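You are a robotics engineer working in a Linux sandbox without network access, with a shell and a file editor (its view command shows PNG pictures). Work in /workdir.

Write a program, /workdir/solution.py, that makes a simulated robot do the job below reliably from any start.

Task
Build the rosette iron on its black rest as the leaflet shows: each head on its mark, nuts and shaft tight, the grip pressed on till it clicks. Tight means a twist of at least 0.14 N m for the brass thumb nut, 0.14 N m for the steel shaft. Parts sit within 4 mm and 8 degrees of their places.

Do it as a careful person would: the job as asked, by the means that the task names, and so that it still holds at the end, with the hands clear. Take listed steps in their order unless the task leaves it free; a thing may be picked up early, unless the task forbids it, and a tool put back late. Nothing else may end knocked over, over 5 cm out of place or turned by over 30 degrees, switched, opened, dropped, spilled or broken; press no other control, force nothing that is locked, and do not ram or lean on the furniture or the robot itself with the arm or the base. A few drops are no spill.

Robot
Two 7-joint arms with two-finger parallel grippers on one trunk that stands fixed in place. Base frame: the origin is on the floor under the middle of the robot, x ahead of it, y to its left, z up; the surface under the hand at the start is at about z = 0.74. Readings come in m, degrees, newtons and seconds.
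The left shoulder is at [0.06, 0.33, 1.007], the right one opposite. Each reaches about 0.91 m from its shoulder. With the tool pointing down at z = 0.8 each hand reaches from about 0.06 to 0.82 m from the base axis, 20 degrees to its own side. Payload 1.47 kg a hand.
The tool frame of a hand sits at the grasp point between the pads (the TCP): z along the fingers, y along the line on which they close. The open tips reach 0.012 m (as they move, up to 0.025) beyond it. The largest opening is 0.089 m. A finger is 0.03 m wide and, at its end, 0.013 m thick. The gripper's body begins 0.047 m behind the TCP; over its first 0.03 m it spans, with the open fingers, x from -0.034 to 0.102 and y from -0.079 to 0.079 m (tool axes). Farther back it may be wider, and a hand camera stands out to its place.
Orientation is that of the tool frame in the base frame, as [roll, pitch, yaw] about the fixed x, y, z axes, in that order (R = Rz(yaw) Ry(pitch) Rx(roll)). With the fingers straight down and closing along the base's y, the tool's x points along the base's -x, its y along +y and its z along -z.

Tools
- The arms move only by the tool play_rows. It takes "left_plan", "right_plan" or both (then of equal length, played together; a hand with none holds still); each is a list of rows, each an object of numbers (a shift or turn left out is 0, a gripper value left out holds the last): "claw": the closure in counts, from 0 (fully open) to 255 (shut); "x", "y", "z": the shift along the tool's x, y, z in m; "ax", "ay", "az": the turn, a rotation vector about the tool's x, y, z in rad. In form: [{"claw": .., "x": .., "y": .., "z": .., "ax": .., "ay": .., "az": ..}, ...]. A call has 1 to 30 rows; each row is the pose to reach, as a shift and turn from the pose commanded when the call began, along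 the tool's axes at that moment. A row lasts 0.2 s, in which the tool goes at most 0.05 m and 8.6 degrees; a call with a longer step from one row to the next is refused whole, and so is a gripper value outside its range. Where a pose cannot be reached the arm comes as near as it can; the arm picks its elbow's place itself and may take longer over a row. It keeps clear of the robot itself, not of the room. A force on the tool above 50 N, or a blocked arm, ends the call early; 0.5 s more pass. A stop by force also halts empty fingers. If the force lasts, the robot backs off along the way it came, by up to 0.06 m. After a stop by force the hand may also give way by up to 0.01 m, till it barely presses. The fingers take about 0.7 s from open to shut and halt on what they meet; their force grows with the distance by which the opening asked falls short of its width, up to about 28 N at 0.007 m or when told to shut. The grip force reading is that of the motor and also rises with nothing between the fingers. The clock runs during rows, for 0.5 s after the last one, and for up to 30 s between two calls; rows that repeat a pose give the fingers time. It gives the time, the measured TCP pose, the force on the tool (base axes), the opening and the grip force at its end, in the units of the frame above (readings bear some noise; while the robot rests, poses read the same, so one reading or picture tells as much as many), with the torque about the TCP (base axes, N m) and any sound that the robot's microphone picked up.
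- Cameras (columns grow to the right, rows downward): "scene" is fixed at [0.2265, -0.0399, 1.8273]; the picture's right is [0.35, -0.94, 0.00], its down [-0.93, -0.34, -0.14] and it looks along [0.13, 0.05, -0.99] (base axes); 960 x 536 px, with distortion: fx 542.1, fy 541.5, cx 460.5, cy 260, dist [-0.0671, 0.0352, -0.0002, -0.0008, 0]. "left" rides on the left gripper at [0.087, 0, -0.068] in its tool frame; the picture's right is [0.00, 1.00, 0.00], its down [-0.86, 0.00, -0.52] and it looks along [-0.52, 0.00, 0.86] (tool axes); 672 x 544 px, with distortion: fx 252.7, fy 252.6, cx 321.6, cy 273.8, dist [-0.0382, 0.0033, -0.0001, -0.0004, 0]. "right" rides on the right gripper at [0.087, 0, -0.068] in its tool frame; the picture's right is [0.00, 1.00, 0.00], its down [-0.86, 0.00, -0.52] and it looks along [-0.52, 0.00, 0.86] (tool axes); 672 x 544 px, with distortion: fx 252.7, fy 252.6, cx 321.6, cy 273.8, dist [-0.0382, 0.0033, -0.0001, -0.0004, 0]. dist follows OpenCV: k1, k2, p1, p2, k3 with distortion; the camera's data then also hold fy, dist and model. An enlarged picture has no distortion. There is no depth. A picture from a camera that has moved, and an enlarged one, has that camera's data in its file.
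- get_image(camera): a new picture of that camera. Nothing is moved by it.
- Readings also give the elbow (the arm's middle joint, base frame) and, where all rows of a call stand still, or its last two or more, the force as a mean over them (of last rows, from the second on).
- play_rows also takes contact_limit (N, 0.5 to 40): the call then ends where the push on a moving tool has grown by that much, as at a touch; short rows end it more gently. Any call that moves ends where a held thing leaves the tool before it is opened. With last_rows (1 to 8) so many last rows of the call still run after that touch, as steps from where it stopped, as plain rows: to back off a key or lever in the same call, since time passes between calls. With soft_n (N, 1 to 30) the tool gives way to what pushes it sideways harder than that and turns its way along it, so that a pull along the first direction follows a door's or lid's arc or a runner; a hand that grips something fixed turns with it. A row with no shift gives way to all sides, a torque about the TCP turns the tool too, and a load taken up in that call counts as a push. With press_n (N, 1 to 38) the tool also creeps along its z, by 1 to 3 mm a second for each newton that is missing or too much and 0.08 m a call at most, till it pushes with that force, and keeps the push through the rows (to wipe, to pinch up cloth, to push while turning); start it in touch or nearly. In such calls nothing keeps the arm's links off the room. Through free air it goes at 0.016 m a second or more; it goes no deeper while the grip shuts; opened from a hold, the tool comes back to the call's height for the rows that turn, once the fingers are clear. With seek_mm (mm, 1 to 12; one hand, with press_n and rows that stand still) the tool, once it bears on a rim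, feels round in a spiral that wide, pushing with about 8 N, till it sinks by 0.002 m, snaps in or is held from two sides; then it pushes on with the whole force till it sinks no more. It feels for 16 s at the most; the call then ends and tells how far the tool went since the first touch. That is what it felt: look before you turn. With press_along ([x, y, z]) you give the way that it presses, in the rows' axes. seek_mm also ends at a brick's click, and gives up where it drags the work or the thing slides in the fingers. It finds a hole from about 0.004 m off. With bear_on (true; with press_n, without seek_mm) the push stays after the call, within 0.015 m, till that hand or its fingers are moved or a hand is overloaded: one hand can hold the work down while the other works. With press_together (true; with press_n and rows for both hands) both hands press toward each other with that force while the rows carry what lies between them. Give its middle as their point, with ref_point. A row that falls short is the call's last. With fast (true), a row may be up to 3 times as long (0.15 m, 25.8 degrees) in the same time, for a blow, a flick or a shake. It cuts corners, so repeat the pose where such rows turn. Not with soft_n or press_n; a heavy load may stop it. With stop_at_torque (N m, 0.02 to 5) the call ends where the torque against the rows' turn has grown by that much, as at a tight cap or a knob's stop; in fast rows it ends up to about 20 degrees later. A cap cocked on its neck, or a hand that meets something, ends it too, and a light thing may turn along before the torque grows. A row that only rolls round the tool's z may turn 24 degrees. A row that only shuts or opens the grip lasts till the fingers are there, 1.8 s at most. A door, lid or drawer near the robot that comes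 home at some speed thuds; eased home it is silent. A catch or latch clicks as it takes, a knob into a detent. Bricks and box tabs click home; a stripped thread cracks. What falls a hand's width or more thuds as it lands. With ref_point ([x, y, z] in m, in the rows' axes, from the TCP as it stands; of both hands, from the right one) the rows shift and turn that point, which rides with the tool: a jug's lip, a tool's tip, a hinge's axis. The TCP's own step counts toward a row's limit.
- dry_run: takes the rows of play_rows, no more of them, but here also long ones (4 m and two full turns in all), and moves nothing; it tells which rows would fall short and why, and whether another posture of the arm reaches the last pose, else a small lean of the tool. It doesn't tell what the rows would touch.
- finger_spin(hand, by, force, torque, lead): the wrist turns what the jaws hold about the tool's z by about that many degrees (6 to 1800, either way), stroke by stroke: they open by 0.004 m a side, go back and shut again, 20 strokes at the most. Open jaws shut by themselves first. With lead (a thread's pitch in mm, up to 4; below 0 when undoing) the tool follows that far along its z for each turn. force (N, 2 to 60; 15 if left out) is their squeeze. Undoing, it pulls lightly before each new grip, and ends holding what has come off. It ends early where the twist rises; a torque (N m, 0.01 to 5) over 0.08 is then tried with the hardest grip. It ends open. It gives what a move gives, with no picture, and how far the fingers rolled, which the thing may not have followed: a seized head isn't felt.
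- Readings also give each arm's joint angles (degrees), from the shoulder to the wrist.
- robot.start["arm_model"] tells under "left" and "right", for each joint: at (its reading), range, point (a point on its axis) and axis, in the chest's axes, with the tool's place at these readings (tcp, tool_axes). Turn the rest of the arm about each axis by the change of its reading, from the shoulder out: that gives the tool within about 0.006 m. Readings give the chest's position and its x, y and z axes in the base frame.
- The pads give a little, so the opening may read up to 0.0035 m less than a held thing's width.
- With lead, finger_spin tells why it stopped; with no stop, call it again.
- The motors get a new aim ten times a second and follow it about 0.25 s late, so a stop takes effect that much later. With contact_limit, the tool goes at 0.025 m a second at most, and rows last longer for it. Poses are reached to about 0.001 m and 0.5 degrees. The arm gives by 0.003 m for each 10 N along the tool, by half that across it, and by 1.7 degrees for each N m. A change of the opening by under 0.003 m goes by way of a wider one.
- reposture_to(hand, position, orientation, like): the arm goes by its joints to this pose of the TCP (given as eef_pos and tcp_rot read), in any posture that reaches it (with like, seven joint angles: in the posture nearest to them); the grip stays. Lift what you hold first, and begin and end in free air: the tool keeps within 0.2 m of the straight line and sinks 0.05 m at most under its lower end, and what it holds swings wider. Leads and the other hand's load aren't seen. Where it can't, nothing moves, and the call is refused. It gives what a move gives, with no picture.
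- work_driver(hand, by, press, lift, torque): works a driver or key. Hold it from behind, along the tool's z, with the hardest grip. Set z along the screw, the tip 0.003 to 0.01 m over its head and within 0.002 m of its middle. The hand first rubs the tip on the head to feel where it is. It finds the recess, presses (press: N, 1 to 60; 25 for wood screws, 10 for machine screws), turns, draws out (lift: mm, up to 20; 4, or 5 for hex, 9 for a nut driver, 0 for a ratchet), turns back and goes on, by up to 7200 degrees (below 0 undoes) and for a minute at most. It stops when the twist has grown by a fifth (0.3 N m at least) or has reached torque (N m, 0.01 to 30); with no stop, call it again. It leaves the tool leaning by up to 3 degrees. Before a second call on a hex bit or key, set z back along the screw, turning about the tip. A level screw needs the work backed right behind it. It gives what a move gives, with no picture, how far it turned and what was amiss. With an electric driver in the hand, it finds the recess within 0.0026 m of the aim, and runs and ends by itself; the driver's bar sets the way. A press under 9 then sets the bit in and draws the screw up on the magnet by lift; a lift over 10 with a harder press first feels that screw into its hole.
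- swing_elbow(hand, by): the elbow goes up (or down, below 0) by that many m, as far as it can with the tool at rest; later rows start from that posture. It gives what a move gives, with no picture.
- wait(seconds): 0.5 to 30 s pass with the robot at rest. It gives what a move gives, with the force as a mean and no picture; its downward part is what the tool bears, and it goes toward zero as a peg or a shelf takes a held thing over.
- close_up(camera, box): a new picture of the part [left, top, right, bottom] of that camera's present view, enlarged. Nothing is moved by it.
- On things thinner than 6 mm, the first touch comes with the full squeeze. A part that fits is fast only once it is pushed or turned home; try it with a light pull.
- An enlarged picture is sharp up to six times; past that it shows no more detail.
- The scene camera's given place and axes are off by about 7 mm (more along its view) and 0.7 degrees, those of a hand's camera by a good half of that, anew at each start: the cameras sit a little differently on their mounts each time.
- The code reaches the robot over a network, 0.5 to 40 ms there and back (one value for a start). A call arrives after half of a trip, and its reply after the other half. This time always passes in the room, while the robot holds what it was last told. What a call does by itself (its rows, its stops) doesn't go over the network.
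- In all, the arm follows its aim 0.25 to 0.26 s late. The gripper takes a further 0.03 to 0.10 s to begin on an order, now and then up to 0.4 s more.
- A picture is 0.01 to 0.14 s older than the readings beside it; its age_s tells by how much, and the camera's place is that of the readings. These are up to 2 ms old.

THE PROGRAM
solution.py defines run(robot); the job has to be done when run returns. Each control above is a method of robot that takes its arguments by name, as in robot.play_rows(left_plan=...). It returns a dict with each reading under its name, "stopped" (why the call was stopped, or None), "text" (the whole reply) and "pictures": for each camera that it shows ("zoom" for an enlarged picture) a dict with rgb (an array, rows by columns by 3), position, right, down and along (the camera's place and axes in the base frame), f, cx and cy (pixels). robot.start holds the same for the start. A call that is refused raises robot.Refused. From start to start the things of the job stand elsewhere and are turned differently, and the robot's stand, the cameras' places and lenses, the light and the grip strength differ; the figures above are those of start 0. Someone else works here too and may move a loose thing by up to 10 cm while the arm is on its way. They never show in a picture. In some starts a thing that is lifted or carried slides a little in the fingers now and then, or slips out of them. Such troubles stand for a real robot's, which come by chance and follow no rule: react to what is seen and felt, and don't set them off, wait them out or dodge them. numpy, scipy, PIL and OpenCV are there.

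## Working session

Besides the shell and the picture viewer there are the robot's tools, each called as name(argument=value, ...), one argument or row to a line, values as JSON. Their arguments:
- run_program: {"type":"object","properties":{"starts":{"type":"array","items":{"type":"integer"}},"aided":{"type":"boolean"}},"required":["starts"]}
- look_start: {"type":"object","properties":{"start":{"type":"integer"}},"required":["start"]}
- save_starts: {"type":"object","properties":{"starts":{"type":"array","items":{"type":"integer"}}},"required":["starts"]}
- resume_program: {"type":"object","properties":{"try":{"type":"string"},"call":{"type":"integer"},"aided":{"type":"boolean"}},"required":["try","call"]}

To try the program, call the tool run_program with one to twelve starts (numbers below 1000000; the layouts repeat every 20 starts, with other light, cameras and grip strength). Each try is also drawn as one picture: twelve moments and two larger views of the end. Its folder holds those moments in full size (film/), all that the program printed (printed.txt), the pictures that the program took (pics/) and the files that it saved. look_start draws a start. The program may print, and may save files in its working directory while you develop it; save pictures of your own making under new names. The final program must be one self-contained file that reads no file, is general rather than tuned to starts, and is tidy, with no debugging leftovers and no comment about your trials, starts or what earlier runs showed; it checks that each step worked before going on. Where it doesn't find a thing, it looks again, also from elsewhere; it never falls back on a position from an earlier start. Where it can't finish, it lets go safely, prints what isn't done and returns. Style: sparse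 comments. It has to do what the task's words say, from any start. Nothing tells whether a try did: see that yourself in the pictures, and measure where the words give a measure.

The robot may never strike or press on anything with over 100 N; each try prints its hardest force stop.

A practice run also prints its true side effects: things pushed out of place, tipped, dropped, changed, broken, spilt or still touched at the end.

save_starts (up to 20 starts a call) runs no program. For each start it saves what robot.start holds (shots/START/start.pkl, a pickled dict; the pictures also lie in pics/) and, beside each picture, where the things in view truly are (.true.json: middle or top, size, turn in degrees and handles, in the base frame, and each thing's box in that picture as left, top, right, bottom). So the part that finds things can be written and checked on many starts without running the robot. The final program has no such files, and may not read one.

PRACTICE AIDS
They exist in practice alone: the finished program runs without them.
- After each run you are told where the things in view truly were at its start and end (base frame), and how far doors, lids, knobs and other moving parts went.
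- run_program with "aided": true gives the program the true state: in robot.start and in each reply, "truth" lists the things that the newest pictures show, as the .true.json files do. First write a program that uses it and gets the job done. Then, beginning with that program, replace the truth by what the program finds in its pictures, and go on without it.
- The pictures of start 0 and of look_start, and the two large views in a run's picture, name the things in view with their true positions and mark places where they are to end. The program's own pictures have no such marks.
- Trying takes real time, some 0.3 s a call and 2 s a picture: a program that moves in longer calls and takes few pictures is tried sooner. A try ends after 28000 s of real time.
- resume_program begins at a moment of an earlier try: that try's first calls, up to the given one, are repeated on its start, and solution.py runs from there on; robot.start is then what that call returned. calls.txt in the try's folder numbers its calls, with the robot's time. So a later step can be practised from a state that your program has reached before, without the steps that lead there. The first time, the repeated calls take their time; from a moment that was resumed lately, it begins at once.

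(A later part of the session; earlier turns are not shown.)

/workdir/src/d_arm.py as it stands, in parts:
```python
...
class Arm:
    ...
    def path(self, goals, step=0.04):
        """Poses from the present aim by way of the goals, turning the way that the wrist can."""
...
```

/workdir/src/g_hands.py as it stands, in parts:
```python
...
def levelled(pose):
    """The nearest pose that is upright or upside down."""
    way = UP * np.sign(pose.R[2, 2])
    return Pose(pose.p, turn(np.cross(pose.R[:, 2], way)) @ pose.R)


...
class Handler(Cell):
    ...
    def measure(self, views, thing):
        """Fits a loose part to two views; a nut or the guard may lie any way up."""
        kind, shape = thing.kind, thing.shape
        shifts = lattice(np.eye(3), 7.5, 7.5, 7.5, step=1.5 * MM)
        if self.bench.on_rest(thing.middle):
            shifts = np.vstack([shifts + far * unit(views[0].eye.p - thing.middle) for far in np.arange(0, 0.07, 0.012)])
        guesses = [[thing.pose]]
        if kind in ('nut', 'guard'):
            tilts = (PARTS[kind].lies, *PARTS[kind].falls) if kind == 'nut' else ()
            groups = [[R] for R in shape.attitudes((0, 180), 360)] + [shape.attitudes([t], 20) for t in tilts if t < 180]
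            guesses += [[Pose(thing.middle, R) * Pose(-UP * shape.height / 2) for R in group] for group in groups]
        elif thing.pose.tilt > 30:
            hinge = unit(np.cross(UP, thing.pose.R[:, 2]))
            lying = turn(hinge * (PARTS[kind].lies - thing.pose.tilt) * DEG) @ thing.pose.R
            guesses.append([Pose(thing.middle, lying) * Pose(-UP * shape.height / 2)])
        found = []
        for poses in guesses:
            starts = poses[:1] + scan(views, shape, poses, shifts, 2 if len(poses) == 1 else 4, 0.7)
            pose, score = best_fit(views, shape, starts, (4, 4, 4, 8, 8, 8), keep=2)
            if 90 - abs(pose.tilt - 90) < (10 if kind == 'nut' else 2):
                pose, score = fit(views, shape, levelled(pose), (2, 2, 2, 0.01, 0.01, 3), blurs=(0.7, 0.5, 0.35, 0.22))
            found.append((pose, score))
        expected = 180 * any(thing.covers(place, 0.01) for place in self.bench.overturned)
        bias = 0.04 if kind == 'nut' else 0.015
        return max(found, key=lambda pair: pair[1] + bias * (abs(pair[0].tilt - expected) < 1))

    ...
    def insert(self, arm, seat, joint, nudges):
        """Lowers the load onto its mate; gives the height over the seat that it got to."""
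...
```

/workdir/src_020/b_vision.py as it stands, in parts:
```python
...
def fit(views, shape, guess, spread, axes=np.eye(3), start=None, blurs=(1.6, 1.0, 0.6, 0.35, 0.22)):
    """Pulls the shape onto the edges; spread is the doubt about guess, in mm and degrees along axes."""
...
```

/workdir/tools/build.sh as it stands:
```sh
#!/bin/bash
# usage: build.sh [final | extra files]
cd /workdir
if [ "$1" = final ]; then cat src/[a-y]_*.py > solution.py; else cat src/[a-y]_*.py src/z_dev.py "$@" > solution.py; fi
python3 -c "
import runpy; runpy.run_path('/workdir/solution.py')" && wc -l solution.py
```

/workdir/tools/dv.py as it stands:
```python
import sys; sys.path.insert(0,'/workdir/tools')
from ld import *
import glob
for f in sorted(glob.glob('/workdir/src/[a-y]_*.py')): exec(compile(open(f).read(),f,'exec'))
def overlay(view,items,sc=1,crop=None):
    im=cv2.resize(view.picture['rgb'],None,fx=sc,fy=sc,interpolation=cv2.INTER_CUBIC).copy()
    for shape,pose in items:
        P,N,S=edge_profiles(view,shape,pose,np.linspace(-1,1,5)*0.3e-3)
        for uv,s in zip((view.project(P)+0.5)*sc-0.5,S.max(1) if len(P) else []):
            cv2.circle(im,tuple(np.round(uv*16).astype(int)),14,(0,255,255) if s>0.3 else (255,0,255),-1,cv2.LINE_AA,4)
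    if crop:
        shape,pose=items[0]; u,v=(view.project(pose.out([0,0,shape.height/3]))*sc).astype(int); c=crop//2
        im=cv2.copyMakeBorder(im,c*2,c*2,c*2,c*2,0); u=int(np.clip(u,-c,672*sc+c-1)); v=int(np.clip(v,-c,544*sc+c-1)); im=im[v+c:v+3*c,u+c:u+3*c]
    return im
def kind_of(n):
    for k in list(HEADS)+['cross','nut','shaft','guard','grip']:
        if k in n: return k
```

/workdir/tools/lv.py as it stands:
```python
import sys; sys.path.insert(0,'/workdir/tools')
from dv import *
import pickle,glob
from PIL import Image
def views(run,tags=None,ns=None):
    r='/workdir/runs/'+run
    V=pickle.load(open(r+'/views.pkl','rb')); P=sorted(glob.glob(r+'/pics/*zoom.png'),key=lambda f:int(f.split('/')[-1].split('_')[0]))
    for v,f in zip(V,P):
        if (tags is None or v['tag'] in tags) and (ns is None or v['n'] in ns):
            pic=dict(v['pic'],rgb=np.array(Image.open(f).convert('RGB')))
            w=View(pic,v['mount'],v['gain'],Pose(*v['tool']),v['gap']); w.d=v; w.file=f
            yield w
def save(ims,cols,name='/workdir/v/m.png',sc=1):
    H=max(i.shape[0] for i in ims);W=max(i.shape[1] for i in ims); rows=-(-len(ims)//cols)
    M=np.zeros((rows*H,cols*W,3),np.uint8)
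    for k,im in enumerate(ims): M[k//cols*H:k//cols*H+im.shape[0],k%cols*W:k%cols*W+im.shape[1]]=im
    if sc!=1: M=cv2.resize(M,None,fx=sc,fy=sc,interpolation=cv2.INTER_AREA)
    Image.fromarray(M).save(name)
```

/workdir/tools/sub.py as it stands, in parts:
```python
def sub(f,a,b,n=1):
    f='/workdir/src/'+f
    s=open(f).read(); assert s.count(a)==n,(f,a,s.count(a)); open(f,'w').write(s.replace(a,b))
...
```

```bash
cd /workdir; cat tools/ev.sh tools/tr.sh; ls runs | tail -12; tools/ev.sh 022_start71 560 640 220
```

```text
#!/bin/bash
# ev.sh run from to : events only
/workdir/tools/tr.sh $1 $2 $3 400 | grep -v "^\[[0-9 ]*\] [lr] " | grep -v " prior \| stock \|insert at" | cut -c1-${4:-170}
#!/bin/bash
# tr.sh run from to [width]
awk -v a=$2 -v b=$3 '{n=substr($1,2)+0; if(n>=a&&n<=b)print}' /workdir/runs/$1/trace.txt | grep -v "  look \(left\|right\)" | sed 's/; the commanded pose is now the measured one//; s/play_rows//; s/contact_limit/cl/; s/stopped in row/stop/; s/(left hand)//; s/(right hand)//; s/   */ /g' | cut -c1-${4:-210}
020_start61
020_start62
020_start64
020_start65
021_start66
021_start67
022_start63
022_start71
022_start72
022_start75
022_start76
022_start77
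[565 1046] measure guard [ 689.5 -369.2 747.4] yaw -179.5 tilt 180.0 score 0.58 ERR [ 0.5 -0.2 -2.6] tyaw -0.0 ttilt 0
[568 1058] picked right guard [ 2.6 0.1 16.7] yaw 105.0 tilt 0.2 lean 0
[572 1064] hold guard [ 0.6 0.2 16.2] yaw 105.0 tilt 0.3 score 1.27 ERR [ 0. -0.6 -2.2] tyaw 0.0 ttilt 0
[575 1073] released guard [ 676.8 -435.6 747.7] yaw -144.5 tilt 179.5 lean 0
[579 1078] LOST guard truth [([0.677, -0.436, 0.745], 0)] known [([0.677, -0.436, 0.744], 1, np.float64(1.79))]
[584 1084] measure guard [ 677.5 -436. 747.7] yaw -179.8 tilt 180.0 score 0.61 ERR [ 0.5 -0. -2.3] tyaw 0.0 ttilt 0
[587 1095] picked right guard [ 2.1 0.1 16.8] yaw 150.2 tilt 0.0 lean 0
[591 1101] hold guard [-4.7 0.4 20.1] yaw 150.2 tilt 0.2 score 1.28 ERR [-5.4 -2.7 -5.7] tyaw 0.0 ttilt 0
[594 1110] released guard [ 720.2 -473.5 744.1] yaw -131.9 tilt 179.9 lean 0
[598 1115] LOST guard truth [([0.726, -0.471, 0.745], 0)] known [([0.726, -0.471, 0.745], 2, np.float64(1.98))]
[604 1122] measure guard [ 726.3 -471.4 739.5] yaw -0.2 tilt 0.0 score 0.68 ERR [ 0.3 -0.4 -0.5] tyaw 0.0 ttilt 0
[607 1130] picked right guard [-1.6 0.1 22.6] yaw 15.0 tilt 179.9 lean 0
[611 1137] hold guard [-2. 0.1 22.5] yaw 15.0 tilt 179.7 score 1.49 ERR [ 0.6 -0.1 -0.2] tyaw 0.0 ttilt 0
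[611 1137] locate shaft True [401.4 -60.9 812.9] yaw -0.0 tilt 0.1 score 0.36 ERR [ 0.4 -0.9 -0.1] tyaw -0.0 ttilt 0
[616 1146] inserted guard 44.9
[619 1148] hold guard [-2. 0.1 22.5] yaw 15.0 tilt 179.6 score 1.47 ERR [ 0.7 -0.4 -0.9] tyaw 0.0 ttilt 0
[619 1148] locate shaft True [401.5 -60.9 812.8] yaw -0.0 tilt 0.1 score 0.37 ERR [ 0.5 -0.8 -0.2] tyaw -0.0 ttilt 0
[636 1175] inserted guard -0.1
[638 1177] released guard [401.7 -61.7 860.8] yaw 44.9 tilt 0.2 lean 0
[639 1177] sits True guard [-0. -0.8 -0.2] yaw 0.0 tilt 0.1 ERR [ 0. -0.3 -0.3] tyaw 0.0 ttilt 0
[639 1177] DONE guard cpu 141
[639 1177] STEP place grip
```

```bash
cd /workdir; tools/ev.sh 022_start75 398 480 220; echo; tools/ev.sh 022_start76 436 505 220
```

```text
[401 877] measure guard [ 709.5 -139.8 747.8] yaw -178.9 tilt 180.0 score 0.57 ERR [ 0.5 0.2 -2.2] tyaw -0.0 ttilt 0
[404 889] picked right guard [ 0.2 0. 15.2] yaw 105.1 tilt 0.1 lean 0
[406 893] hold guard [ 0.7 0.5 14.7] yaw 105.1 tilt 0.8 score 1.07 ERR [-0.8 0.9 -2.5] tyaw -0.0 ttilt 0
[409 902] released guard [ 716.4 -208.4 748. ] yaw 145.4 tilt 179.2 lean 0
[411 905] LOST guard truth [([0.717, -0.208, 0.745], 0)] known [([0.717, -0.208, 0.745], 1, np.float64(1.51))]
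[415 910] measure guard [ 716.4 -208.1 748. ] yaw -179.5 tilt 180.0 score 0.58 ERR [-0.6 -0.1 -2. ] tyaw 0.0 ttilt 0
[418 920] picked right guard [-0.2 0. 15.6] yaw 134.9 tilt 0.1 lean 0
[420 924] hold guard [ 0.3 0.5 15.2] yaw 134.9 tilt 0.7 score 1.19 ERR [ 0.1 -0. -2.1] tyaw -0.0 ttilt 0
[423 933] released guard [ 731.6 -267.4 748.1] yaw -159.7 tilt 179.2 lean 0
[425 935] LOST guard truth [([0.732, -0.267, 0.745], 0)] known [([0.732, -0.266, 0.744], 1, np.float64(1.85))]
[429 940] measure guard [ 731.4 -266.8 747.6] yaw -179.8 tilt 180.0 score 0.59 ERR [-0.6 0.2 -2.4] tyaw -0.0 ttilt 0
[432 951] picked right guard [-0.1 0. 15.2] yaw 165.2 tilt 0.2 lean 0
[434 954] hold guard [ 0.5 0.5 14.7] yaw 165.2 tilt 0.7 score 1.14 ERR [-0.5 -0. -2.4] tyaw -0.0 ttilt 0
[437 963] released guard [ 743.5 -328.9 748.3] yaw 165.2 tilt 179.0 lean 0
[439 966] LOST guard truth [([0.743, -0.328, 0.745], 0)] known [([0.743, -0.328, 0.745], 2, np.float64(1.91))]
[443 971] measure guard [ 743.2 -328. 747.5] yaw 179.4 tilt 180.0 score 0.58 ERR [ 0.2 -0. -2.5] tyaw 0.0 ttilt 0
[446 982] picked right guard [ 0. 0. 15.1] yaw 179.9 tilt 0.1 lean 0
[448 987] hold guard [ 0.3 0.5 14.5] yaw 179.9 tilt 0.8 score 1.19 ERR [-0.6 0.2 -2.9] tyaw 0.0 ttilt 0
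[451 996] released guard [ 685.7 -306.9 748.1] yaw 122.3 tilt 179.2 lean 0
[453 998] LOST guard truth [([0.686, -0.306, 0.745], 0)] known [([0.688, -0.307, 0.756], 7, np.float64(1.51))]
[457 1005] measure guard [ 685.7 -306.1 747.5] yaw 179.8 tilt 180.0 score 0.60 ERR [-0.3 -0.1 -2.5] tyaw 0.0 ttilt 0
[460 1016] picked right guard [-1.1 0. 15.8] yaw 179.8 tilt 0.2 lean 0
[462 1019] hold guard [-0.3 0.5 15.2] yaw 179.9 tilt 1.3 score 0.99 ERR [-0.4 0.4 -3. ] tyaw 0.0 ttilt 1
[465 1028] released guard [ 666.6 -244.5 748.2] yaw -172.1 tilt 178.9 lean 0
[467 1030] LOST guard truth [([0.666, -0.244, 0.745], 0)] known [([0.666, -0.244, 0.745], 2, np.float64(1.96))]
[471 1036] measure guard [ 666.4 -244.2 739.8] yaw 0.1 tilt 0.0 score 0.62 ERR [ 0.4 -0.2 -0.2] tyaw 0.0 ttilt 0
[474 1044] picked right guard [-0.5 0. 23.8] yaw 0.1 tilt 179.9 lean 0
[476 1049] hold guard [-0.1 0.5 23.3] yaw 0.1 tilt 179.5 score 1.37 ERR [ 0.1 0.1 -0.2] tyaw -0.0 ttilt 0
[476 1049] locate shaft True [451. 140.2 812.9] yaw -0.0 tilt 0.0 score 0.34 ERR [-0.1 0.3 -0.1] tyaw -0.0 ttilt 0
[479 1060] inserted guard 0.5

[439 906] measure guard [ 749.9 -255.8 747.5] yaw 180.0 tilt 180.0 score 0.63 ERR [-0.1 -0.8 -2.5] tyaw -0.0 ttilt 0
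[442 917] picked right guard [-0.4 -0. 16.4] yaw 135.0 tilt 0.0 lean 0
[444 920] hold guard [-0.8 0.4 16.2] yaw 135.0 tilt 0.4 score 1.22 ERR [-0.3 -0. -2.8] tyaw 0.0 ttilt 0
[447 930] released guard [ 737.7 -328.5 747.6] yaw -164.9 tilt 179.8 lean 0
[449 932] LOST guard truth [([0.738, -0.328, 0.745], 0)] known [([0.738, -0.329, 0.744], 1, np.float64(1.83))]
[453 938] measure guard [ 737.8 -328.7 747.5] yaw -179.5 tilt 180.0 score 0.64 ERR [-0.2 -0.7 -2.5] tyaw 0.0 ttilt 0
[456 949] picked right guard [ 0.3 -0. 14.8] yaw 149.9 tilt 0.1 lean 0
[459 954] hold guard [ 0.3 0.4 14.9] yaw 149.8 tilt 0.5 score 1.14 ERR [-1.3 -0.8 -2.2] tyaw -0.0 ttilt 0
[462 963] released guard [ 696.3 -286. 747.7] yaw -145.8 tilt 179.5 lean 0
[466 967] LOST guard truth [([0.697, -0.285, 0.745], 0)] known [([0.697, -0.285, 0.745], 2, np.float64(1.99))]
[471 974] measure guard [ 696.6 -285.7 747.9] yaw -179.8 tilt 180.0 score 0.63 ERR [-0.4 -0.7 -2.1] tyaw 0.0 ttilt 0
[474 985] picked right guard [-1.1 -0. 16.2] yaw -179.9 tilt 0.1 lean 0
[476 988] hold guard [-1.6 0.4 16.4] yaw -179.9 tilt 0.2 score 1.25 ERR [-0.5 -1. -2. ] tyaw 0.0 ttilt 0
[479 998] released guard [ 707.1 -212.2 748.1] yaw -169.8 tilt 179.7 lean 0
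[481 1000] LOST guard truth [([0.708, -0.212, 0.745], 0)] known [([0.708, -0.212, 0.744], 2, np.float64(2.02))]
[485 1006] measure guard [ 707.5 -212. 748.1] yaw -179.6 tilt 180.0 score 0.62 ERR [-0.5 -0. -1.9] tyaw -0.0 ttilt 0
[488 1017] picked right guard [-1.1 -0. 15.4] yaw -164.7 tilt 0.0 lean 0
[490 1020] hold guard [-1.7 0.4 15.6] yaw -164.8 tilt 0.2 score 1.22 ERR [-0.2 -0.5 -2.9] tyaw -0.0 ttilt 0
[493 1030] released guard [ 619.7 -210.9 755.9] yaw 176.9 tilt 179.7 lean 0
[495 1032] LOST guard truth [([0.62, -0.211, 0.753], 0)] known [([0.62, -0.211, 0.754], 2, np.float64(2.0))]
[499 1038] measure guard [ 619.9 -210.9 748.4] yaw -0.1 tilt 0.0 score 0.66 ERR [-0.1 0.1 0.4] tyaw -0.0 ttilt 0
[502 1045] picked right guard [-0.3 -0. 23.6] yaw 15.2 tilt 180.0 lean 0
[504 1049] hold guard [-0.3 0.4 24.2] yaw 15.1 tilt 179.8 score 1.27 ERR [-0.4 -0.2 -0.7] tyaw 0.0 ttilt 0
[504 1049] locate shaft True [499. 88.3 812.9] yaw -0.0 tilt 0.1 score 0.34 ERR [ 0. -0.7 -0.1] tyaw 0.0 ttilt 0
```

```bash
cd /workdir; tools/build.sh; cat tools/t_meas.py; timeout 250 python3 tools/t_meas.py 022_start75 guard 401 415 429 443 457 471; timeout 250 python3 tools/t_meas.py 022_start76 guard 439 453 471 485 499;  timeout 250 python3 tools/t_meas.py 022_start71 guard 565 584 604
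```

```text
2065 solution.py
import sys; sys.path.insert(0,'/workdir/tools')
from ja import *
run=sys.argv[1]; kind=sys.argv[2]; ims=[]
for n in map(int,sys.argv[3:]):
    V=[v for v in views(run,None,range(n-4,n+1))][-2:]
    j=job_at(run,0+V[-1].d['n']) if 0 else None
    d=V[-1].d
    class B: 
        overturned=[]
        def on_rest(s,p): return False
    h=Handler.__new__(Handler); h.bench=B()
    T=[Thing(k,Pose(p,R_),s) for k,p,R_,s in d['loose'] if k==kind]
    t=min(T,key=lambda t:np.linalg.norm(V[-1].project(t.middle)-[336,272]))
    tr=min([x for x in d['truth'] if kind in x['name']],key=lambda x:np.linalg.norm(t.middle-x['centre']))
    t0=time.time(); pose,score=h.measure(V,t)
    print(n,[v.d['tag'] for v in V],'guess',np.round(t.middle*1e3,1),round(t.pose.tilt),'->',np.round(Thing(kind,pose).middle*1e3,1),round(pose.tilt),round(score,2),'truth',tr['centre'],tr['tilt'],f'{time.time()-t0:.1f}s')
    for v in V:
        sc=max(1,int(round(260/(v.f*0.03/np.linalg.norm(v.eye.p-pose.p)))))
        ims.append(overlay(v,[(SHAPES[kind],pose)],sc,340))
        u,w=(v.project(pose.out([0,0,0.004]))*sc).astype(int); im=cv2.copyMakeBorder(cv2.resize(v.picture['rgb'],None,fx=sc,fy=sc,interpolation=cv2.INTER_CUBIC),340,340,340,340,0); ims.append(im[w+170:w+510,u+170:u+510])
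save(ims,4)
401 ['look_over', 'examine'] guess [ 709.8 -139.9  745.7] 0 -> [ 709.5 -139.9  745. ] 0 0.5 truth [0.709, -0.14, 0.745] 0 1.1s
415 ['look_over', 'examine'] guess [ 716.6 -208.1  744.8] 1 -> [ 716.5 -208.2  745.2] 0 0.55 truth [0.717, -0.208, 0.745] 0 1.0s
429 ['look_over', 'examine'] guess [ 731.5 -266.5  744.4] 1 -> [ 731.5 -266.8  744.8] 0 0.58 truth [0.732, -0.267, 0.745] 0 1.0s
443 ['look_over', 'examine'] guess [ 743.3 -327.9  744.8] 2 -> [ 743.3 -328.1  744.7] 0 0.59 truth [0.743, -0.328, 0.745] 0 0.8s
457 ['look_over', 'examine'] guess [ 687.8 -304.9  755.6] 7 -> [ 685.8 -306.2  744.7] 0 0.56 truth [0.686, -0.306, 0.745] 0 0.8s
471 ['look_over', 'examine'] guess [ 666.2 -243.9  744.7] 2 -> [ 666.4 -244.2  744.8] 0 0.62 truth [0.666, -0.244, 0.745] 0 0.9s
439 ['look_over', 'examine'] guess [ 750.3 -255.8  745.5] 2 -> [ 749.9 -255.8  744.8] 0 0.59 truth [0.75, -0.255, 0.745] 0 1.0s
453 ['look_over', 'examine'] guess [ 738.  -328.7  744. ] 1 -> [ 737.9 -328.8  744.8] 0 0.63 truth [0.738, -0.328, 0.745] 0 0.7s
471 ['look_over', 'examine'] guess [ 696.8 -285.5  744.7] 2 -> [ 696.4 -285.7  743. ] 6 0.5 truth [0.697, -0.285, 0.745] 0 0.7s
485 ['look_over', 'examine'] guess [ 707.7 -211.9  744.5] 2 -> [ 707.4 -212.1  743.1] 7 0.5 truth [0.708, -0.212, 0.745] 0 0.7s
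499 ['look_over', 'examine'] guess [ 620.  -210.6  753.5] 2 -> [ 619.9 -210.9  753.4] 0 0.66 truth [0.62, -0.211, 0.753] 0 0.8s
565 ['look_over', 'examine'] guess [ 689.7 -369.4  745.8] 1 -> [ 689.5 -369.3  744.6] 0 0.5 truth [0.689, -0.369, 0.745] 0 0.8s
584 ['look_over', 'examine'] guess [ 677.6 -436.1  744.5] 1 -> [ 677.6 -436.1  745. ] 0 0.59 truth [0.677, -0.436, 0.745] 0 0.8s
604 ['look_over', 'examine'] guess [ 726.3 -471.4  745.2] 2 -> [ 726.3 -471.4  744.5] 0 0.68 truth [0.726, -0.471, 0.745] 0 0.8s
```

```bash
cd /workdir; cat src/a_shapes.py
```

```text
"""Builds the rosette iron on its rest: heads, cross, thumb nuts, shaft, guard and grip."""
from collections import Counter, namedtuple
from contextlib import suppress
from functools import cache, cached_property
from itertools import product

import cv2
import numpy as np
from scipy.optimize import least_squares
from scipy.spatial.transform import Rotation

MM = 0.001
DEG = np.pi / 180
UP = np.array([0.0, 0.0, 1.0])
BENCH, POCKETS = 0.740, 0.7489
HEADS = ('flower', 'wheel', 'star', 'heart')


class Trouble(Exception):
    """A step did not work."""


class Lost(Trouble):
    """A part was not found from anywhere."""


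class NoRoom(Trouble):
    """No pose of the hand is both in reach and clear of other things."""


def turn(vector):
    return Rotation.from_rotvec(vector).as_matrix()


def turn_of(matrix):
    return Rotation.from_matrix(matrix).as_rotvec()


def unit(v):
    return v / np.maximum(np.linalg.norm(v, axis=-1, keepdims=True), 1e-12)


def wrap(angle, period=360):
    return (angle + period / 2) % period - period / 2


def polar(r, angle):
    return np.stack([r * np.cos(angle), r * np.sin(angle)], -1)


def distances(a, b):
    return np.linalg.norm(np.asarray(a)[:, None, :2] - np.asarray(b)[None, :, :2], axis=2)


class Pose:
    def __init__(self, p, R=None):
        self.p = np.array(p, float)
        self.R = np.eye(3) if R is None else R

    def __mul__(self, other):
        return Pose(self.p + self.R @ other.p, self.R @ other.R)

    def inverse(self):
        return Pose(-self.R.T @ self.p, self.R.T)

    def out(self, points):
        return np.asarray(points) @ self.R.T + self.p

    def into(self, points):
        return (np.asarray(points) - self.p) @ self.R

    def raised(self, dz):
        return Pose(self.p + dz * UP, self.R)

    def spun(self, degrees):
        return Pose(self.p, self.R @ turn(UP * degrees * DEG))

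    @property
    def yaw(self):
        return np.arctan2(self.R[1, 0], self.R[0, 0]) / DEG

    @property
    def tilt(self):
        return np.arccos(np.clip(self.R[2, 2], -1, 1)) / DEG


def upright(p, yaw=0.0):
    return Pose(p).spun(yaw)


def pointing_down(p, yaw, lean=0.0):
    """A tool pose; a lean above 0 swings the fingers toward the camera's side."""
    return Pose(p, turn(UP * yaw * DEG) @ np.diag([1.0, -1, -1]) @ turn([0, lean * DEG, 0]))


# ---------------------------------------------------------------- the parts, in mm

def circle(r, centre=(0, 0)):
    return polar(r, np.linspace(0, 2 * np.pi, 73)) + centre


def head_outline(kind):
    """Centre line of the rim, and the outer ends of the spokes."""
    a = np.linspace(0, 2 * np.pi, 361)
    if kind == 'flower':
        return polar(15.4 + 13.5 * np.abs(np.cos(3 * a)) ** 0.5, a), polar(17, np.arange(30, 360, 60) * DEG)
    if kind == 'wheel':
        return circle(28.95), polar(28, np.arange(0, 360, 45) * DEG)
    if kind == 'star':
        corners = polar(np.resize([28.95, 14.5], 11), np.arange(11) * 36 * DEG)
        return corners, corners[1::2]
    length = 13 * np.cos(a) - 5 * np.cos(2 * a) - 2 * np.cos(3 * a) - np.cos(4 * a)
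    return np.c_[1.67 * length - 1.1, 27.85 * np.sin(a) ** 3], np.array([[-6, 21], [-6, -21]])


def resample(line, step):
    line = np.asarray(line, float)
    run = np.r_[0, np.cumsum(np.linalg.norm(np.diff(line, axis=0), axis=1))]
    marks = np.linspace(0, run[-1], max(2, int(round(run[-1] / step)) + 1))
    ends = np.stack([np.interp(marks, run, column) for column in line.T], -1)
    return (ends[1:] + ends[:-1]) / 2, unit(np.diff(ends, axis=0))


class Shape:
    """A turned body (z, r) with sharp edges on level faces."""

    def __init__(self, profile, period=None, reach=None, sides=(0, 0), hollow=(0, 0)):
        self.profile, self.hollow = np.array(profile, float) * MM, np.array(hollow) * MM
        self.height = self.profile[-1, 0]
        self.reach = self.profile[:, 1].max() if reach is None else reach * MM
        self.period = period
        self.edges = np.zeros((0, 7))
        spots, slopes = resample(self.profile, 2 * MM)
        keep = (slopes[:, 0] > 0.5) & (spots[:, 0] > sides[0] * MM) & (spots[:, 0] < sides[1] * MM)
        self.sides = np.c_[spots[keep], slopes[keep, 1] / slopes[keep, 0]]

    def edge(self, line, z, face=0, offset=0.0, step=1.5):
        """An edge; a bare steel face to the left of the line looks up (1) or down (-1)."""
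        spots, along = resample(line, step)
        spots = spots + offset * np.c_[along[:, 1], -along[:, 0]]
        n = len(spots)
        rows = np.c_[spots * MM, np.full(n, z * MM), along, np.zeros(n), np.full(n, face)]
        self.edges = np.vstack([self.edges, rows])
        return self

    @cached_property
    def cloud(self):
        spots = np.vstack([resample(np.vstack([self.profile, [self.height, 0]]), 3 * MM)[0], self.profile])
        rings = [np.c_[circle(r)[::2], np.full(37, z)] for z, r in spots]
        return np.vstack(rings + [self.edges[:, :3]])

    def attitudes(self, tilts, step):
        """Orientations at these tilts, leaning every way and rolled about the shape's own axis."""
        return [turn(UP * way * DEG) @ turn([0, tilt * DEG, 0]) @ turn(UP * roll * DEG)
                for tilt in tilts for way in range(0, 360 if tilt % 180 else 1, step)
                for roll in range(0, self.period or 1, step)]

    def inside(self, points):
        z, r = points[..., 2], np.hypot(points[..., 0], points[..., 1])
        solid = r < np.interp(z, *self.profile.T, left=0, right=0) - 0.25 * MM
        return solid & ((z > self.hollow[0]) | (r >= self.hollow[1]))

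    def contour(self, eye):
        """Visible edge points from eye, the normals of their sight planes, and their faces."""
        sideways = 0 if self.period else 0.7 * np.hypot(eye[0], eye[1])
        edges = self.edges[self.edges[:, 6] * (eye[2] - self.edges[:, 2]) >= -sideways]
        points, faces = edges[:, :3], edges[:, 6]
        normals = unit(np.cross(edges[:, 3:6], eye - points))
        z, r, slope = self.sides.T
        cosine = (r + slope * (eye[2] - z)) / max(np.hypot(eye[0], eye[1]), 1e-6)
        ok = np.abs(cosine) < 0.98
        for sign in (-1, 1):
            angle = np.arctan2(eye[1], eye[0]) + sign * np.arccos(cosine[ok])
            points = np.vstack([points, np.c_[polar(r[ok], angle), z[ok]]])
            normals = np.vstack([normals, unit(np.c_[polar(1, angle), -slope[ok]])])
            faces = np.r_[faces, np.zeros(ok.sum())]
        steps = np.r_[1, 2, 3:70:3][:, None] * MM
        seen = ~self.inside(points[:, None] + steps * unit(eye - points)[:, None]).any(1)
        if not self.period and abs(unit(eye)[2]) < 0.35:
            cells = np.round(points[seen] @ np.c_[unit(np.cross(eye, UP)), UP] / MM) @ [1, 1000]
            seen = np.nonzero(seen)[0][np.unique(cells, return_index=True)[1]]
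        return points[seen], normals[seen], faces[seen]


def head_shape(kind):
    period = {'flower': 60, 'wheel': 45, 'star': 72, 'heart': 360}[kind]
    shape = Shape([(0, 6), (45.9, 6), (46, 3), (64.5, 3), (66, 1.8)], period, 30, (24, 46))
    rim, spokes = head_outline(kind)
    lines = [rim] + [np.array([7 * unit(end), end - unit(end)]) for end in spokes]
    for (z, face), line, way in product(((14, 1), (0, -1)), lines, (1, -1)):
        shape.edge(line[::way], z, face, offset=0.9, step=2)
    return shape.edge(circle(5.9), 46, 1, step=1).edge(circle(1.9), 66, step=0.6)


def cross_shape():
    shape = Shape([(0, 10), (17.9, 10), (18, 4), (28.5, 4), (30, 3)], 90, 67)
    end = polar(10.3, np.linspace(-90, 90, 7) * DEG) + [56.57, 0]
    for (z, face), angle in product(((4, 1), (0, -1)), (45, 135, 225, 315)):
        R = turn(UP * angle * DEG)[:2, :2]
        shape.edge(np.vstack([[12, -10.3], end, [12, 10.3]]) @ R.T, z, face, step=2.5)
        shape.edge(circle(4.25, [56.57, 0])[::-1] @ R.T, z, face, step=1.2)
    return shape.edge(circle(9.8), 18)


def turned_shapes():
    nut = Shape([(0, 7.3), (0.7, 8), (2.3, 8), (2.4, 9.8), (3.2, 10.6), (11.2, 10.6), (12, 9.8)], sides=(1, 11))
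    for r, z in ((3.75, 0), (7.2, 0), (8, 2.3), (10.6, 3.2), (10.6, 11.2), (9.8, 12), (7.2, 12), (3.75, 12)):
        nut.edge(circle(r), z, step=0.5 if r < 8 else 1)
    shaft = Shape([(0, 8.5), (1.9, 8.5), (2, 11.5), (14, 11.5), (14.1, 8.5), (15, 8.5), (15.1, 6.5), (55.5, 6.5),
                   (55.6, 3.8), (99, 3.8), (102, 2.3)], sides=(2.5, 99))
    for r, z, face, step in ((8.5, 0, -1, 1), (11.5, 2, -1, 1), (11.5, 13.8, 1, 1), (6.5, 55.5, 1, 0.8),
                             (2.3, 102, 1, 0.6)):
        shaft.edge(circle(r), z, face, step=step)
    guard = Shape([(0, 28), (8, 28), (10, 26)], sides=(0, 8), hollow=(8.2, 26.6))
    for r, z, face in ((4.45, 8, -1), (26.4, 0, -1), (28, 0, 0), (28, 8, 0), (26, 10, 0), (4.45, 10, 0)):
        guard.edge(circle(r), z, face, step=0.6 if r < 8 else 2)
    grip = Shape([(0, 10.4), (11.5, 10.4), (11.6, 9.5), (30, 11.7), (45, 13), (64.5, 13.5), (76, 11.5), (84, 5.5)],
                 sides=(1, 84))
    for r, z in ((10.4, 0), (10.2, 11.5), (11.5, 76)):
        grip.edge(circle(r), z, step=1.2)
    return {'nut': nut, 'shaft': shaft, 'guard': guard, 'grip': grip}


def marks_shape():
    shape = Shape([(0, 0), (0.1, 0)], 360, 113)
    for kind, seat in SEATS.items():
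        shape.edge(0.85 * head_outline(kind)[0] + seat.p[:2] / MM, 0)
    return shape


SEATS = {kind: Pose([x * MM, y * MM, 0]) for kind, (x, y) in zip(HEADS, ((40, 40), (40, -40), (-40, 40), (-40, -40)))}
MARKS = marks_shape()
SHAPES = {kind: head_shape(kind) for kind in HEADS} | {'cross': cross_shape()} | turned_shapes()
```

```bash
cd /workdir; python3 - <<'E'
import sys; sys.path.insert(0,'tools')
from sub import *
sub('g_hands.py',"""            if 90 - abs(pose.tilt - 90) < (10 if kind == 'nut' else 2):
                pose, score = fit(views, shape, levelled(pose), (2, 2, 2, 0.01, 0.01, 3), blurs=(0.7, 0.5, 0.35, 0.22))
            found.append((pose, score))
""","""            slant = 90 - abs(pose.tilt - 90)
            if slant >= (10 if kind == 'nut' else 2):
                found.append((pose, score))
            if slant < 10:
                found.append(fit(views, shape, levelled(pose), (2, 2, 2, 0.01, 0.01, 3), blurs=(0.7, 0.5, 0.35, 0.22)))
""")
E
tools/build.sh; timeout 250 python3 tools/t_meas.py 022_start76 guard 439 453 471 485 499; cat src/b_vision.py
```

```text
2067 solution.py
439 ['look_over', 'examine'] guess [ 750.3 -255.8  745.5] 2 -> [ 749.9 -255.8  744.8] 0 0.59 truth [0.75, -0.255, 0.745] 0 1.1s
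453 ['look_over', 'examine'] guess [ 738.  -328.7  744. ] 1 -> [ 737.9 -328.8  744.8] 0 0.63 truth [0.738, -0.328, 0.745] 0 0.9s
471 ['look_over', 'examine'] guess [ 696.8 -285.5  744.7] 2 -> [ 696.7 -285.7  745.2] 0 0.62 truth [0.697, -0.285, 0.745] 0 1.0s
485 ['look_over', 'examine'] guess [ 707.7 -211.9  744.5] 2 -> [ 707.6 -212.   745.3] 0 0.64 truth [0.708, -0.212, 0.745] 0 1.0s
499 ['look_over', 'examine'] guess [ 620.  -210.6  753.5] 2 -> [ 619.9 -210.9  753.4] 0 0.66 truth [0.62, -0.211, 0.753] 0 1.2s


# ---------------------------------------------------------------- pictures

def finger_tip(gap):
    """How far the finger tips reach beyond the TCP at this opening."""
    return np.sqrt(0.05715 ** 2 - (gap / 2 - 0.0076) ** 2) - 0.03195


def inside_hand(points, gap, margin=0.0):
    """Which points, in the tool's axes, lie in the fingers, their links or the gripper's body."""
    x, y, z = np.abs(points[..., 0]) - margin, np.abs(points[..., 1]), points[..., 2] - margin
    back = finger_tip(gap) - z
    outer = gap / 2 + margin + np.where(back < 0.014, 0.009, 0.016) + 1.2 * np.maximum(back - 0.036, 0)
    finger = (back > 0) & (x < 0.016 + 0.006 * (back > 0.036)) & (y > gap / 2 - margin) & (y < outer)
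    return finger | ((z < -0.046) & (x < 0.04) & (y < 0.09))


class View:
    def __init__(self, picture, mount=np.zeros(6), gain=1.0, tool=None, gap=0.089):
        self.picture, self.tool, self.gap = picture, tool, gap
        self.f, self.centre = picture['f'], np.array([picture['cx'], picture['cy']])
        self.size = np.array(picture['rgb'].shape[1::-1])
        self.gain = gain
        self.cache = {}
        self.remount(mount)

    def remount(self, mount):
        self.eye = camera_pose(self.picture) * Pose(mount[:3], turn(mount[3:]))

    @property
    def rgb(self):
        return self.picture['rgb'] * np.float32(self.gain)

    def project(self, points):
        local = self.eye.into(points)
        return local[..., :2] / np.maximum(local[..., 2:], 1e-3) * self.f + self.centre

    def on_plane(self, pixels, z):
        pixels = np.asarray(pixels, float)
        rays = np.concatenate([(pixels - self.centre) / self.f, np.ones(pixels.shape[:-1] + (1,))], -1) @ self.eye.R.T
        return self.eye.p + rays * ((z - self.eye.p[2]) / np.minimum(rays[..., 2:], -0.05))

    def edge_on(self, pose):
        return abs(unit(pose.into(self.eye.p))[2]) < 0.24

    def sees(self, points):
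        pixels = self.project(points)
        seen = ((pixels > 3) & (pixels < self.size - 4)).all(-1)
        if self.tool is not None:
            local, eye = self.tool.into(points), self.tool.into(self.eye.p)
            for x in (0.016, 0.008, 0.0, -0.008, -0.016, 0.021, 0.039):
                share = ((x - eye[0]) / np.minimum(local[..., 0] - eye[0], -1e-6))[..., None]
                seen &= (share[..., 0] > 1) | ~inside_hand(eye + share * (local - eye), self.gap, 0.3 * MM)
        return seen

    def sample(self, image, points):
        pixels = self.project(points).astype(np.float32)
        return cv2.remap(image, pixels[..., 0], pixels[..., 1], cv2.INTER_LINEAR)

    def silhouettes(self, things):
        mask = np.zeros(self.size[::-1], np.uint8)
        for thing in things:
            pixels = np.clip(self.project(thing.pose.out(thing.shape.cloud[::3])), -3000, 3000)
            cv2.fillConvexPoly(mask, cv2.convexHull(np.int32(pixels)), 1)
        return cv2.dilate(mask, disc(11))

    def edge_field(self):
        if 'edges' not in self.cache:
            self.cache['edges'] = edge_field(self.rgb, max(0.8, self.f / 1000))
        return self.cache['edges']


def camera_pose(picture):
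    u, _, v = np.linalg.svd(np.c_[picture['right'], picture['down'], picture['along']])
    return Pose(picture['position'], u @ v)


def greyness(rgb):
    return rgb[..., 2] - 0.55 * np.maximum(rgb[..., 0], rgb[..., 1])


def edge_field(rgb, blur):
    """Per pixel: strength and doubled direction of the colour edge, and the way toward bare steel."""
    rgb = cv2.GaussianBlur(rgb, (0, 0), blur)
    gx, gy = (cv2.Sobel(rgb, cv2.CV_32F, k, 1 - k, scale=blur / 8) for k in (1, 0))
    xx, yy, xy = (cv2.transform(a * b, np.ones((1, 3))) for a, b in ((gx, gx), (gy, gy), (gx, gy)))
    power = xx + yy
    crest = power / (cv2.dilate(power, np.ones((3, 3)), iterations=int(round(blur + 0.3))) + 1e-3)
    scale = crest / (power + 30)
    grey = greyness(rgb)
    return np.dstack([(xx - yy) * scale, 2 * xy * scale] + [cv2.Sobel(grey, cv2.CV_32F, k, 1 - k) for k in (1, 0)])


def edge_profiles(view, shape, pose, offsets):
    """How edge-like the picture is at each offset across each visible edge point of the shape."""
    points, normals, faces = shape.contour(pose.into(view.eye.p))
    points, normals = pose.out(points), normals @ pose.R.T
    seen = view.sees(points)
    points, normals, grey = points[seen], normals[seen], (faces[seen, None] > 0) & (pose.tilt < 45)
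    if not len(points):
        return points, normals, np.zeros((0, len(offsets)))
    field = view.sample(view.edge_field(), points[:, None] + offsets[:, None] * normals[:, None])
    nx, ny = unit(normals @ view.eye.R[:, :2]).T[..., None]
    support = np.maximum(field[..., 0] * (nx * nx - ny * ny) + field[..., 1] * 2 * nx * ny, 0) ** 2
    wrong_way = field[..., 2] * nx + field[..., 3] * ny > 0
    return points, normals, support * (1 - 0.85 * grey * wrong_way)


def match(view, shape, pose):
    """The share of the shape's edges that the picture shows."""
    pixel = np.linalg.norm(pose.p - view.eye.p) / view.f
    support = edge_profiles(view, shape, pose, np.linspace(-1, 1, 5) * max(0.3 * MM, 0.6 * pixel))[2]
    return support.max(1).sum() / max(len(support), 40)


def fit(views, shape, guess, spread, axes=np.eye(3), start=None, blurs=(1.6, 1.0, 0.6, 0.35, 0.22)):
    """Pulls the shape onto the edges; spread is the doubt about guess, in mm and degrees along axes."""
    frame = np.kron(np.eye(2), axes)
    prior = frame @ np.diag((np.array(spread) * np.repeat([MM, DEG], 3)) ** -2.0) @ frame.T
    pose = start or guess
    for blur in np.array(blurs) * MM:
        offsets = np.linspace(-3.5, 3.5, 29) * blur
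        points, normals, support = map(np.vstack, zip(*(edge_profiles(v, shape, pose, offsets) for v in views)))
        slopes = np.c_[normals, np.cross(points - pose.p, normals)]
        drift = np.r_[pose.p - guess.p, turn_of(pose.R @ guess.R.T)]
        step = np.zeros(6)
        for _ in range(8):
            pull = support * np.exp(-0.5 * ((offsets - (slopes @ step)[:, None]) / blur) ** 2)
            total = pull.sum(1)
            weighted = slopes.T * (total / (total + 0.5) / (2 * blur) ** 2)
            target = pull @ offsets / np.maximum(total, 1e-9)
            step = np.linalg.solve(weighted @ slopes + prior, weighted @ target - prior @ drift)
        pose = Pose(pose.p + step[:3], turn(step[3:]) @ pose.R)
    scores = [match(view, shape, pose) for view in views]
    return pose, min(np.average(scores, weights=[view.f for view in views]), 1.5 * min(scores))


def best_fit(views, shape, starts, spread, axes=np.eye(3), keep=3):
    rough = [fit(views, shape, s, spread, axes, s, (1.2, 0.7, 0.45)) + (s,) for s in starts]
    rough.sort(key=lambda r: -r[1])
    fine = [fit(views, shape, s, spread, axes, pose, (0.5, 0.35, 0.22, 0.22)) for pose, _, s in rough[:keep]]
    return max(fine, key=lambda r: r[1])


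def lattice(axes, *reaches, step=MM):
    """Shifts along the columns of axes, each up to its reach in mm."""
    ticks = [np.arange(-round(r * MM / step), round(r * MM / step) + 1) * step for r in reaches]
    return np.stack(np.meshgrid(*ticks), -1).reshape(-1, 3) @ axes.T


def scan(views, shape, poses, shifts, count=3, blur=0.5):
    """The few shifted poses whose edges are best seen."""
    scores = np.zeros((len(poses), len(shifts)))
    for view in views:
        sigma = blur * MM * view.f / np.linalg.norm(poses[0].p - view.eye.p)
        field = cv2.GaussianBlur(view.edge_field()[..., :2], (0, 0), sigma)
        lens = np.array([[view.f, 0, view.centre[0]], [0, view.f, view.centre[1]], [0, 0, 1]]) @ view.eye.R.T
        moves = np.float32(lens @ shifts.T)[:, :, None]
        for row, pose in zip(scores, poses):
            points, normals, _ = shape.contour(pose.into(view.eye.p))
            points, normals = pose.out(points), normals @ pose.R.T
            seen = view.sees(points)
            if seen.any():
                nx, ny = unit(normals[seen] @ view.eye.R[:, :2]).T
                u, v, w = moves + np.float32(lens @ (points[seen] - view.eye.p).T)[:, None]
                found = cv2.remap(field, u / w, v / w, cv2.INTER_NEAREST).reshape(len(shifts), -1)
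                row += found @ np.float32(np.c_[nx * nx - ny * ny, 2 * nx * ny]).ravel() / max(seen.sum(), 40)
    picked = []
    for _ in range(count):
        i, j = np.unravel_index(scores.argmax(), scores.shape)
        picked.append(Pose(poses[i].p + shifts[j], poses[i].R))
        scores[i, np.linalg.norm(shifts - shifts[j], axis=1) < 4.4 * blur * MM] = -9
    return picked
```

```bash
cd /workdir; grep -n "did not get through\|fell short" runs/022_start63/trace.txt | head -5; n=$(grep "did not get through\|fell short" runs/022_start63/trace.txt | head -1 | sed 's/^\[\([0-9]*\).*/\1/'); tools/tr.sh 022_start63 $((n-12)) $((n+8)) 330; cat tools/t_plan.py; cat tools/ja.py
```

```text
313:[201 424] TROUBLE a nut on the star head: the left arm did not get through: it fell short
316:[202 425] TROUBLE a nut on the star head: the left arm did not get through: it fell short
319:[203 426] TROUBLE a nut on the star head: the left arm did not get through: it fell short
322:[204 427] TROUBLE a nut on the star head: the left arm did not get through: it fell short
325:[205 428] TROUBLE a nut on the star head: the left arm did not get through: it fell short
[189 395] l 8 [375.5 65.6 953.5] [-180.0, 0.1, -89.9] F [0.6, -0.5, 0.1] Mz 0.01 gap 0.0308 q [8, -12, 30, 130, 7, 60, -55] 
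[190 395] stock None 0 nut 0.375 0.025 t0 1.50, grip 0.587 0.109 t2 1.32, guard 0.527 -0.267 t3 1.79, shaft 0.584 -0.093 t0 1.52, nut 0.551 -0.187 t0 2.00
[191 399] l 7 [376.3 24.5 815.1] [-180.0, 0.1, -89.9] F [0.3, -0.5, 0.2] Mz 0.0 gap 0.0357 q [11, 10, 33, 134, -9, 38, -39] 
[192 399] measure nut [372.5 16.2 749.9] yaw -82.7 tilt 91.3 score 0.33 ERR [ 0.4 -0.8 -0.2] tyaw 0.0 ttilt 90
[193 406] l 4 [372.2 38.1 818.1] [-179.9, -13.2, -89.1] F [0.0, -0.2, 0.4] Mz -0.02 gap 0.0357 q [2, 4, 38, 144, 18, 25, -65] 
[194 409] l 12 {'cl': 4} [372.5 27.1 771.2] [-180.0, -13.2, -89.1] F [0.3, 0.5, -0.2] Mz 0.0 gap 0.0357 q [7, 14, 34, 144, 8, 16, -58] 
[195 410] l 1 [372.5 27. 771.2] [-180.0, -13.2, -89.1] F [-0.2, 0.4, -0.3] Mz 0.01 gap 0.0212 q [7, 14, 34, 144, 8, 16, -58] 
[195 410] picked left nut [ 5.7 -0.2 23.2] yaw -179.3 tilt 101.9 lean 13
[196 414] l 14 [391.2 -72.3 828.3] [-179.9, 33.9, -79.7] F [0.3, 0.8, -0.6] Mz -0.02 gap 0.0212 q [36, 50, 32, 74, -32, 98, -8] 
[197 414] prior [ 5.7 -0.2 23.2] yaw -179.3 tilt 101.9
[197 414] hold nut [ 5.2 -0.2 23.7] yaw -179.4 tilt 102.2 score 1.56 ERR [-0.1 -0.2 -1. ] tyaw -0.0 ttilt 43
[198 421] l 29 {'cl': 3} [390.5 -72.7 777. ] [180.0, 33.9, -79.7] F [-0.1, 0.6, 0.9] Mz -0.02 gap 0.0212 q [37, 54, 30, 75, -33, 92, -7] stop 28 : TOUCH got
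[199 422] l 1 [390.5 -72.6 777. ] [180.0, 33.9, -79.7] F [0.6, -0.8, -0.1] Mz 0.02 gap 0.0331 q [37, 54, 30, 75, -33, 92, -7] 
[200 423] l 5 [ 397. -106.2 827.4] [-179.9, 33.9, -79.7] F [-0.9, 0.4, 0.4] Mz 0.01 gap 0.0331 q [43, 57, 29, 59, -32, 103, -10] 
[200 423] released nut [389.1 -63.9 754.4] yaw 100.1 tilt 43.9 lean 34
[201 424] l 9 [ 397. -106.2 827.4] [-179.9, 33.9, -79.7] F [1.0, 0.5, 0.0] Mz 0.03 gap 0.0331 q [42, 57, 29, 59, -32, 103, -10] left hand out of reach, approached as far as the arm can: row 1 (row 1: the arm would meet the other arm; short by 0.022 m and 0.0 degrees)
[201 424] TROUBLE a nut on the star head: the left arm did not get through: it fell short
[201 424] STEP place star nut
[202 425] l 20 [ 397. -106.2 827.4] [-179.9, 33.9, -79.7] F [0.4, -0.5, 0.2] Mz -0.01 gap 0.0331 q [42, 57, 29, 59, -32, 103, -10] left hand out of reach, approached as far as the arm can: row 1 (row 1: the arm would meet the other arm; short by 0.023 m and 0.0 degrees)
[202 425] TROUBLE a nut on the star head: the left arm did not get through: it fell short
[202 425] STEP place star nut
[203 426] l 20 [ 397. -106.2 827.4] [-179.9, 33.9, -79.7] F [0.0, -0.9, -0.3] Mz -0.02 gap 0.0331 q [42, 57, 29, 59, -32, 103, -10] left hand out of reach, approached as far as the arm can: row 1 (row 1: the arm would meet the other arm; short by 0.022 m and 0.0 degrees)
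[203 426] TROUBLE a nut on the star head: the left arm did not get through: it fell short
[203 426] STEP place star nut
[204 427] l 20 [ 397. -106.2 827.4] [-179.9, 33.9, -79.7] F [0.7, 0.3, -0.2] Mz -0.02 gap 0.0331 q [42, 57, 29, 59, -32, 103, -10] left hand out of reach, approached as far as the arm can: row 1 (row 1: the arm would meet the other arm; short by 0.022 m and 0.0 degrees)
[204 427] TROUBLE a nut on the star head: the left arm did not get through: it fell short
[204 427] STEP place star nut
[205 428] l 20 [ 397. -106.2 827.4] [-179.9, 33.9, -79.7] F [-0.2, 0.7, -0.6] Mz 0.0 gap 0.0331 q [42, 57, 29, 59, -32, 103, -10] left hand out of reach, approached as far as the arm can: row 1 (row 1: the arm would meet the other arm; short by 0.022 m and 0.0 degrees)
[205 428] TROUBLE a nut on the star head: the left arm did not get through: it fell short
[205 428] STEP place star nut
[206 428] l 20 [ 397. -106.2 827.4] [-179.9, 33.9, -79.7] F [-0.6, 0.1, 0.4] Mz 0.0 gap 0.0331 q [42, 57, 29, 59, -32, 103, -10] left hand out of reach, approached as far as the arm can: row 1 (row 1: the arm would meet the other arm; short by 0.022 m and 0.0 degrees)
[206 428] TROUBLE a nut on the star head: the left arm did not get through: it fell short
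[206 428] STEP place star nut
[207 429] l 20 [ 397. -106.2 827.4] [-179.9, 33.9, -79.7] F [0.5, -0.7, 1.1] Mz 0.04 gap 0.0331 q [42, 57, 29, 59, -32, 103, -10] left hand out of reach, approached as far as the arm can: row 1 (row 1: the arm would meet the other arm; short by 0.022 m and 0.0 degrees)
[207 429] TROUBLE a nut on the star head: the left arm did not get through: it fell short
[207 429] STEP place star nut
[208 430] l 20 [ 397. -106.2 827.4] [-179.9, 33.9, -79.7] F [0.3, -0.7, 0.1] Mz -0.02 gap 0.0331 q [42, 57, 29, 59, -32, 103, -10] left hand out of reach, approached as far as the arm can: row 1 (row 1: the arm would meet the other arm; short by 0.022 m and 0.0 degrees)
[208 430] TROUBLE a nut on the star head: the left arm did not get through: it fell short
[208 430] STEP place star nut
[209 431] l 20 [ 397. -106.2 827.4] [-179.9, 33.9, -79.7] F [0.9, 0.1, 0.3] Mz 0.01 gap 0.0331 q [42, 57, 29, 59, -32, 103, -10] left hand out of reach, approached as far as the arm can: row 1 (row 1: the arm would meet the other arm; short by 0.022 m and 0.0 degrees)
[209 431] TROUBLE a nut on the star head: the left arm did not get through: it fell short
[209 431] STEP place star nut
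import sys,time; sys.path.insert(0,'/workdir/tools')
from dv import *
import pickle
class R: pass
def job_for(n):
    r=R(); r.start=pickle.load(open(f'/workdir/shots/{n}/start.pkl','rb')); j=Job(r); T=truth0(n)
    rest=([t for k,t in T.items() if 'rest' in k]+[dict(centre=[0.45,0.09])])[0]
    j.bench=Bench(upright([*rest['centre'][:2],POCKETS],0))
    for arm,away in zip(j.arms,(0.34,-0.48)):
        arm.home=pointing_down([0.42,j.bench.rest.p[1]+away,1.04],0); arm.wall=j.bench.high[1]-5*MM; arm.aim=arm.home; arm.rest=j.bench.rest
    for k,t in T.items():
        kind=kind_of(k)
        if kind: j.bench.loose.append(Thing(kind,upright([*t['centre'][:2],max(t['foot_top_z'][0],0.74)],t['yaw']+90)))
    j.bench.ground['wood'][:]=1
    return j
if __name__=='__main__':
  for n in range(20):
    j=job_for(n); out=[]; t0=time.time()
    for th in j.bench.loose:
        seat=j.bench.rest*SEATS[th.kind] if th.kind in HEADS else j.bench.rest.raised(0.06)
        arm=min(j.arms,key=lambda a:j.effort(a,th,seat))
        try:
            tool=j.plan_grasp(arm,th,seat); h=tool.inverse()*th.pose
            if askew(h)>1 or j.spare(arm,seat.p)<0: out.append(f'{th.kind}{th.pose.p[:2]} {arm.hand[0]} lean {askew(h):.0f} hold {h.p*1e3} there {j.spare(arm,seat.p):.2f}')
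        except Trouble as e: out.append(f'{th.kind}{th.pose.p[:2]} {arm.hand[0]} FAIL')
    print(n,len(j.bench.loose),f'{time.time()-t0:.1f}s',out)
import sys,time; sys.path.insert(0,'/workdir/tools')
from lv import *
class R: pass
def job_at(run,n):
    s=int(run.split('start')[1]); r=R(); r.start=pickle.load(open(f'/workdir/shots/{s%20}/start.pkl','rb')); j=Job(r)
    V=pickle.load(open(f'/workdir/runs/{run}/views.pkl','rb')); V=[v for v in V if v['n']<=n]
    rest=Pose(*[v for v in V if v['rest']][-1]['rest']); j.bench=Bench(rest)
    for arm,away in zip(j.arms,(0.34,-0.48)):
        arm.home=pointing_down([0.42,rest.p[1]+away,1.04],0); arm.wall=j.bench.high[1]-5*MM; arm.aim=arm.home; arm.rest=rest
    for w in views(run,['look_over'],[v['n'] for v in V]): j.bench.note_ground(Search(w,j.bench))
    v=V[-1]; j.last=v
    j.bench.loose=[Thing(k,Pose(p,R_),s) for k,p,R_,s in v['loose']]
    j.bench.built={k:Thing(a,Pose(p,R_)) for k,(a,p,R_) in v['built'].items()}
    for a in j.arms:
        if a.hand==v['hand']: a.aim=Pose(*v['tool'])
    return j
def hmap(j,name='/workdir/v/m.png'):
    H=j.bench.heights(); im=cv2.applyColorMap(np.uint8(np.clip(np.sqrt(np.maximum(H-BENCH,0)/0.15),0,1)*255),cv2.COLORMAP_JET)[...,::-1]
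    im=np.ascontiguousarray(im.transpose(1,0,2)[::-1,::-1]); Image.fromarray(im).resize((im.shape[1]*3//2,im.shape[0]*3//2),0).save(name)
```

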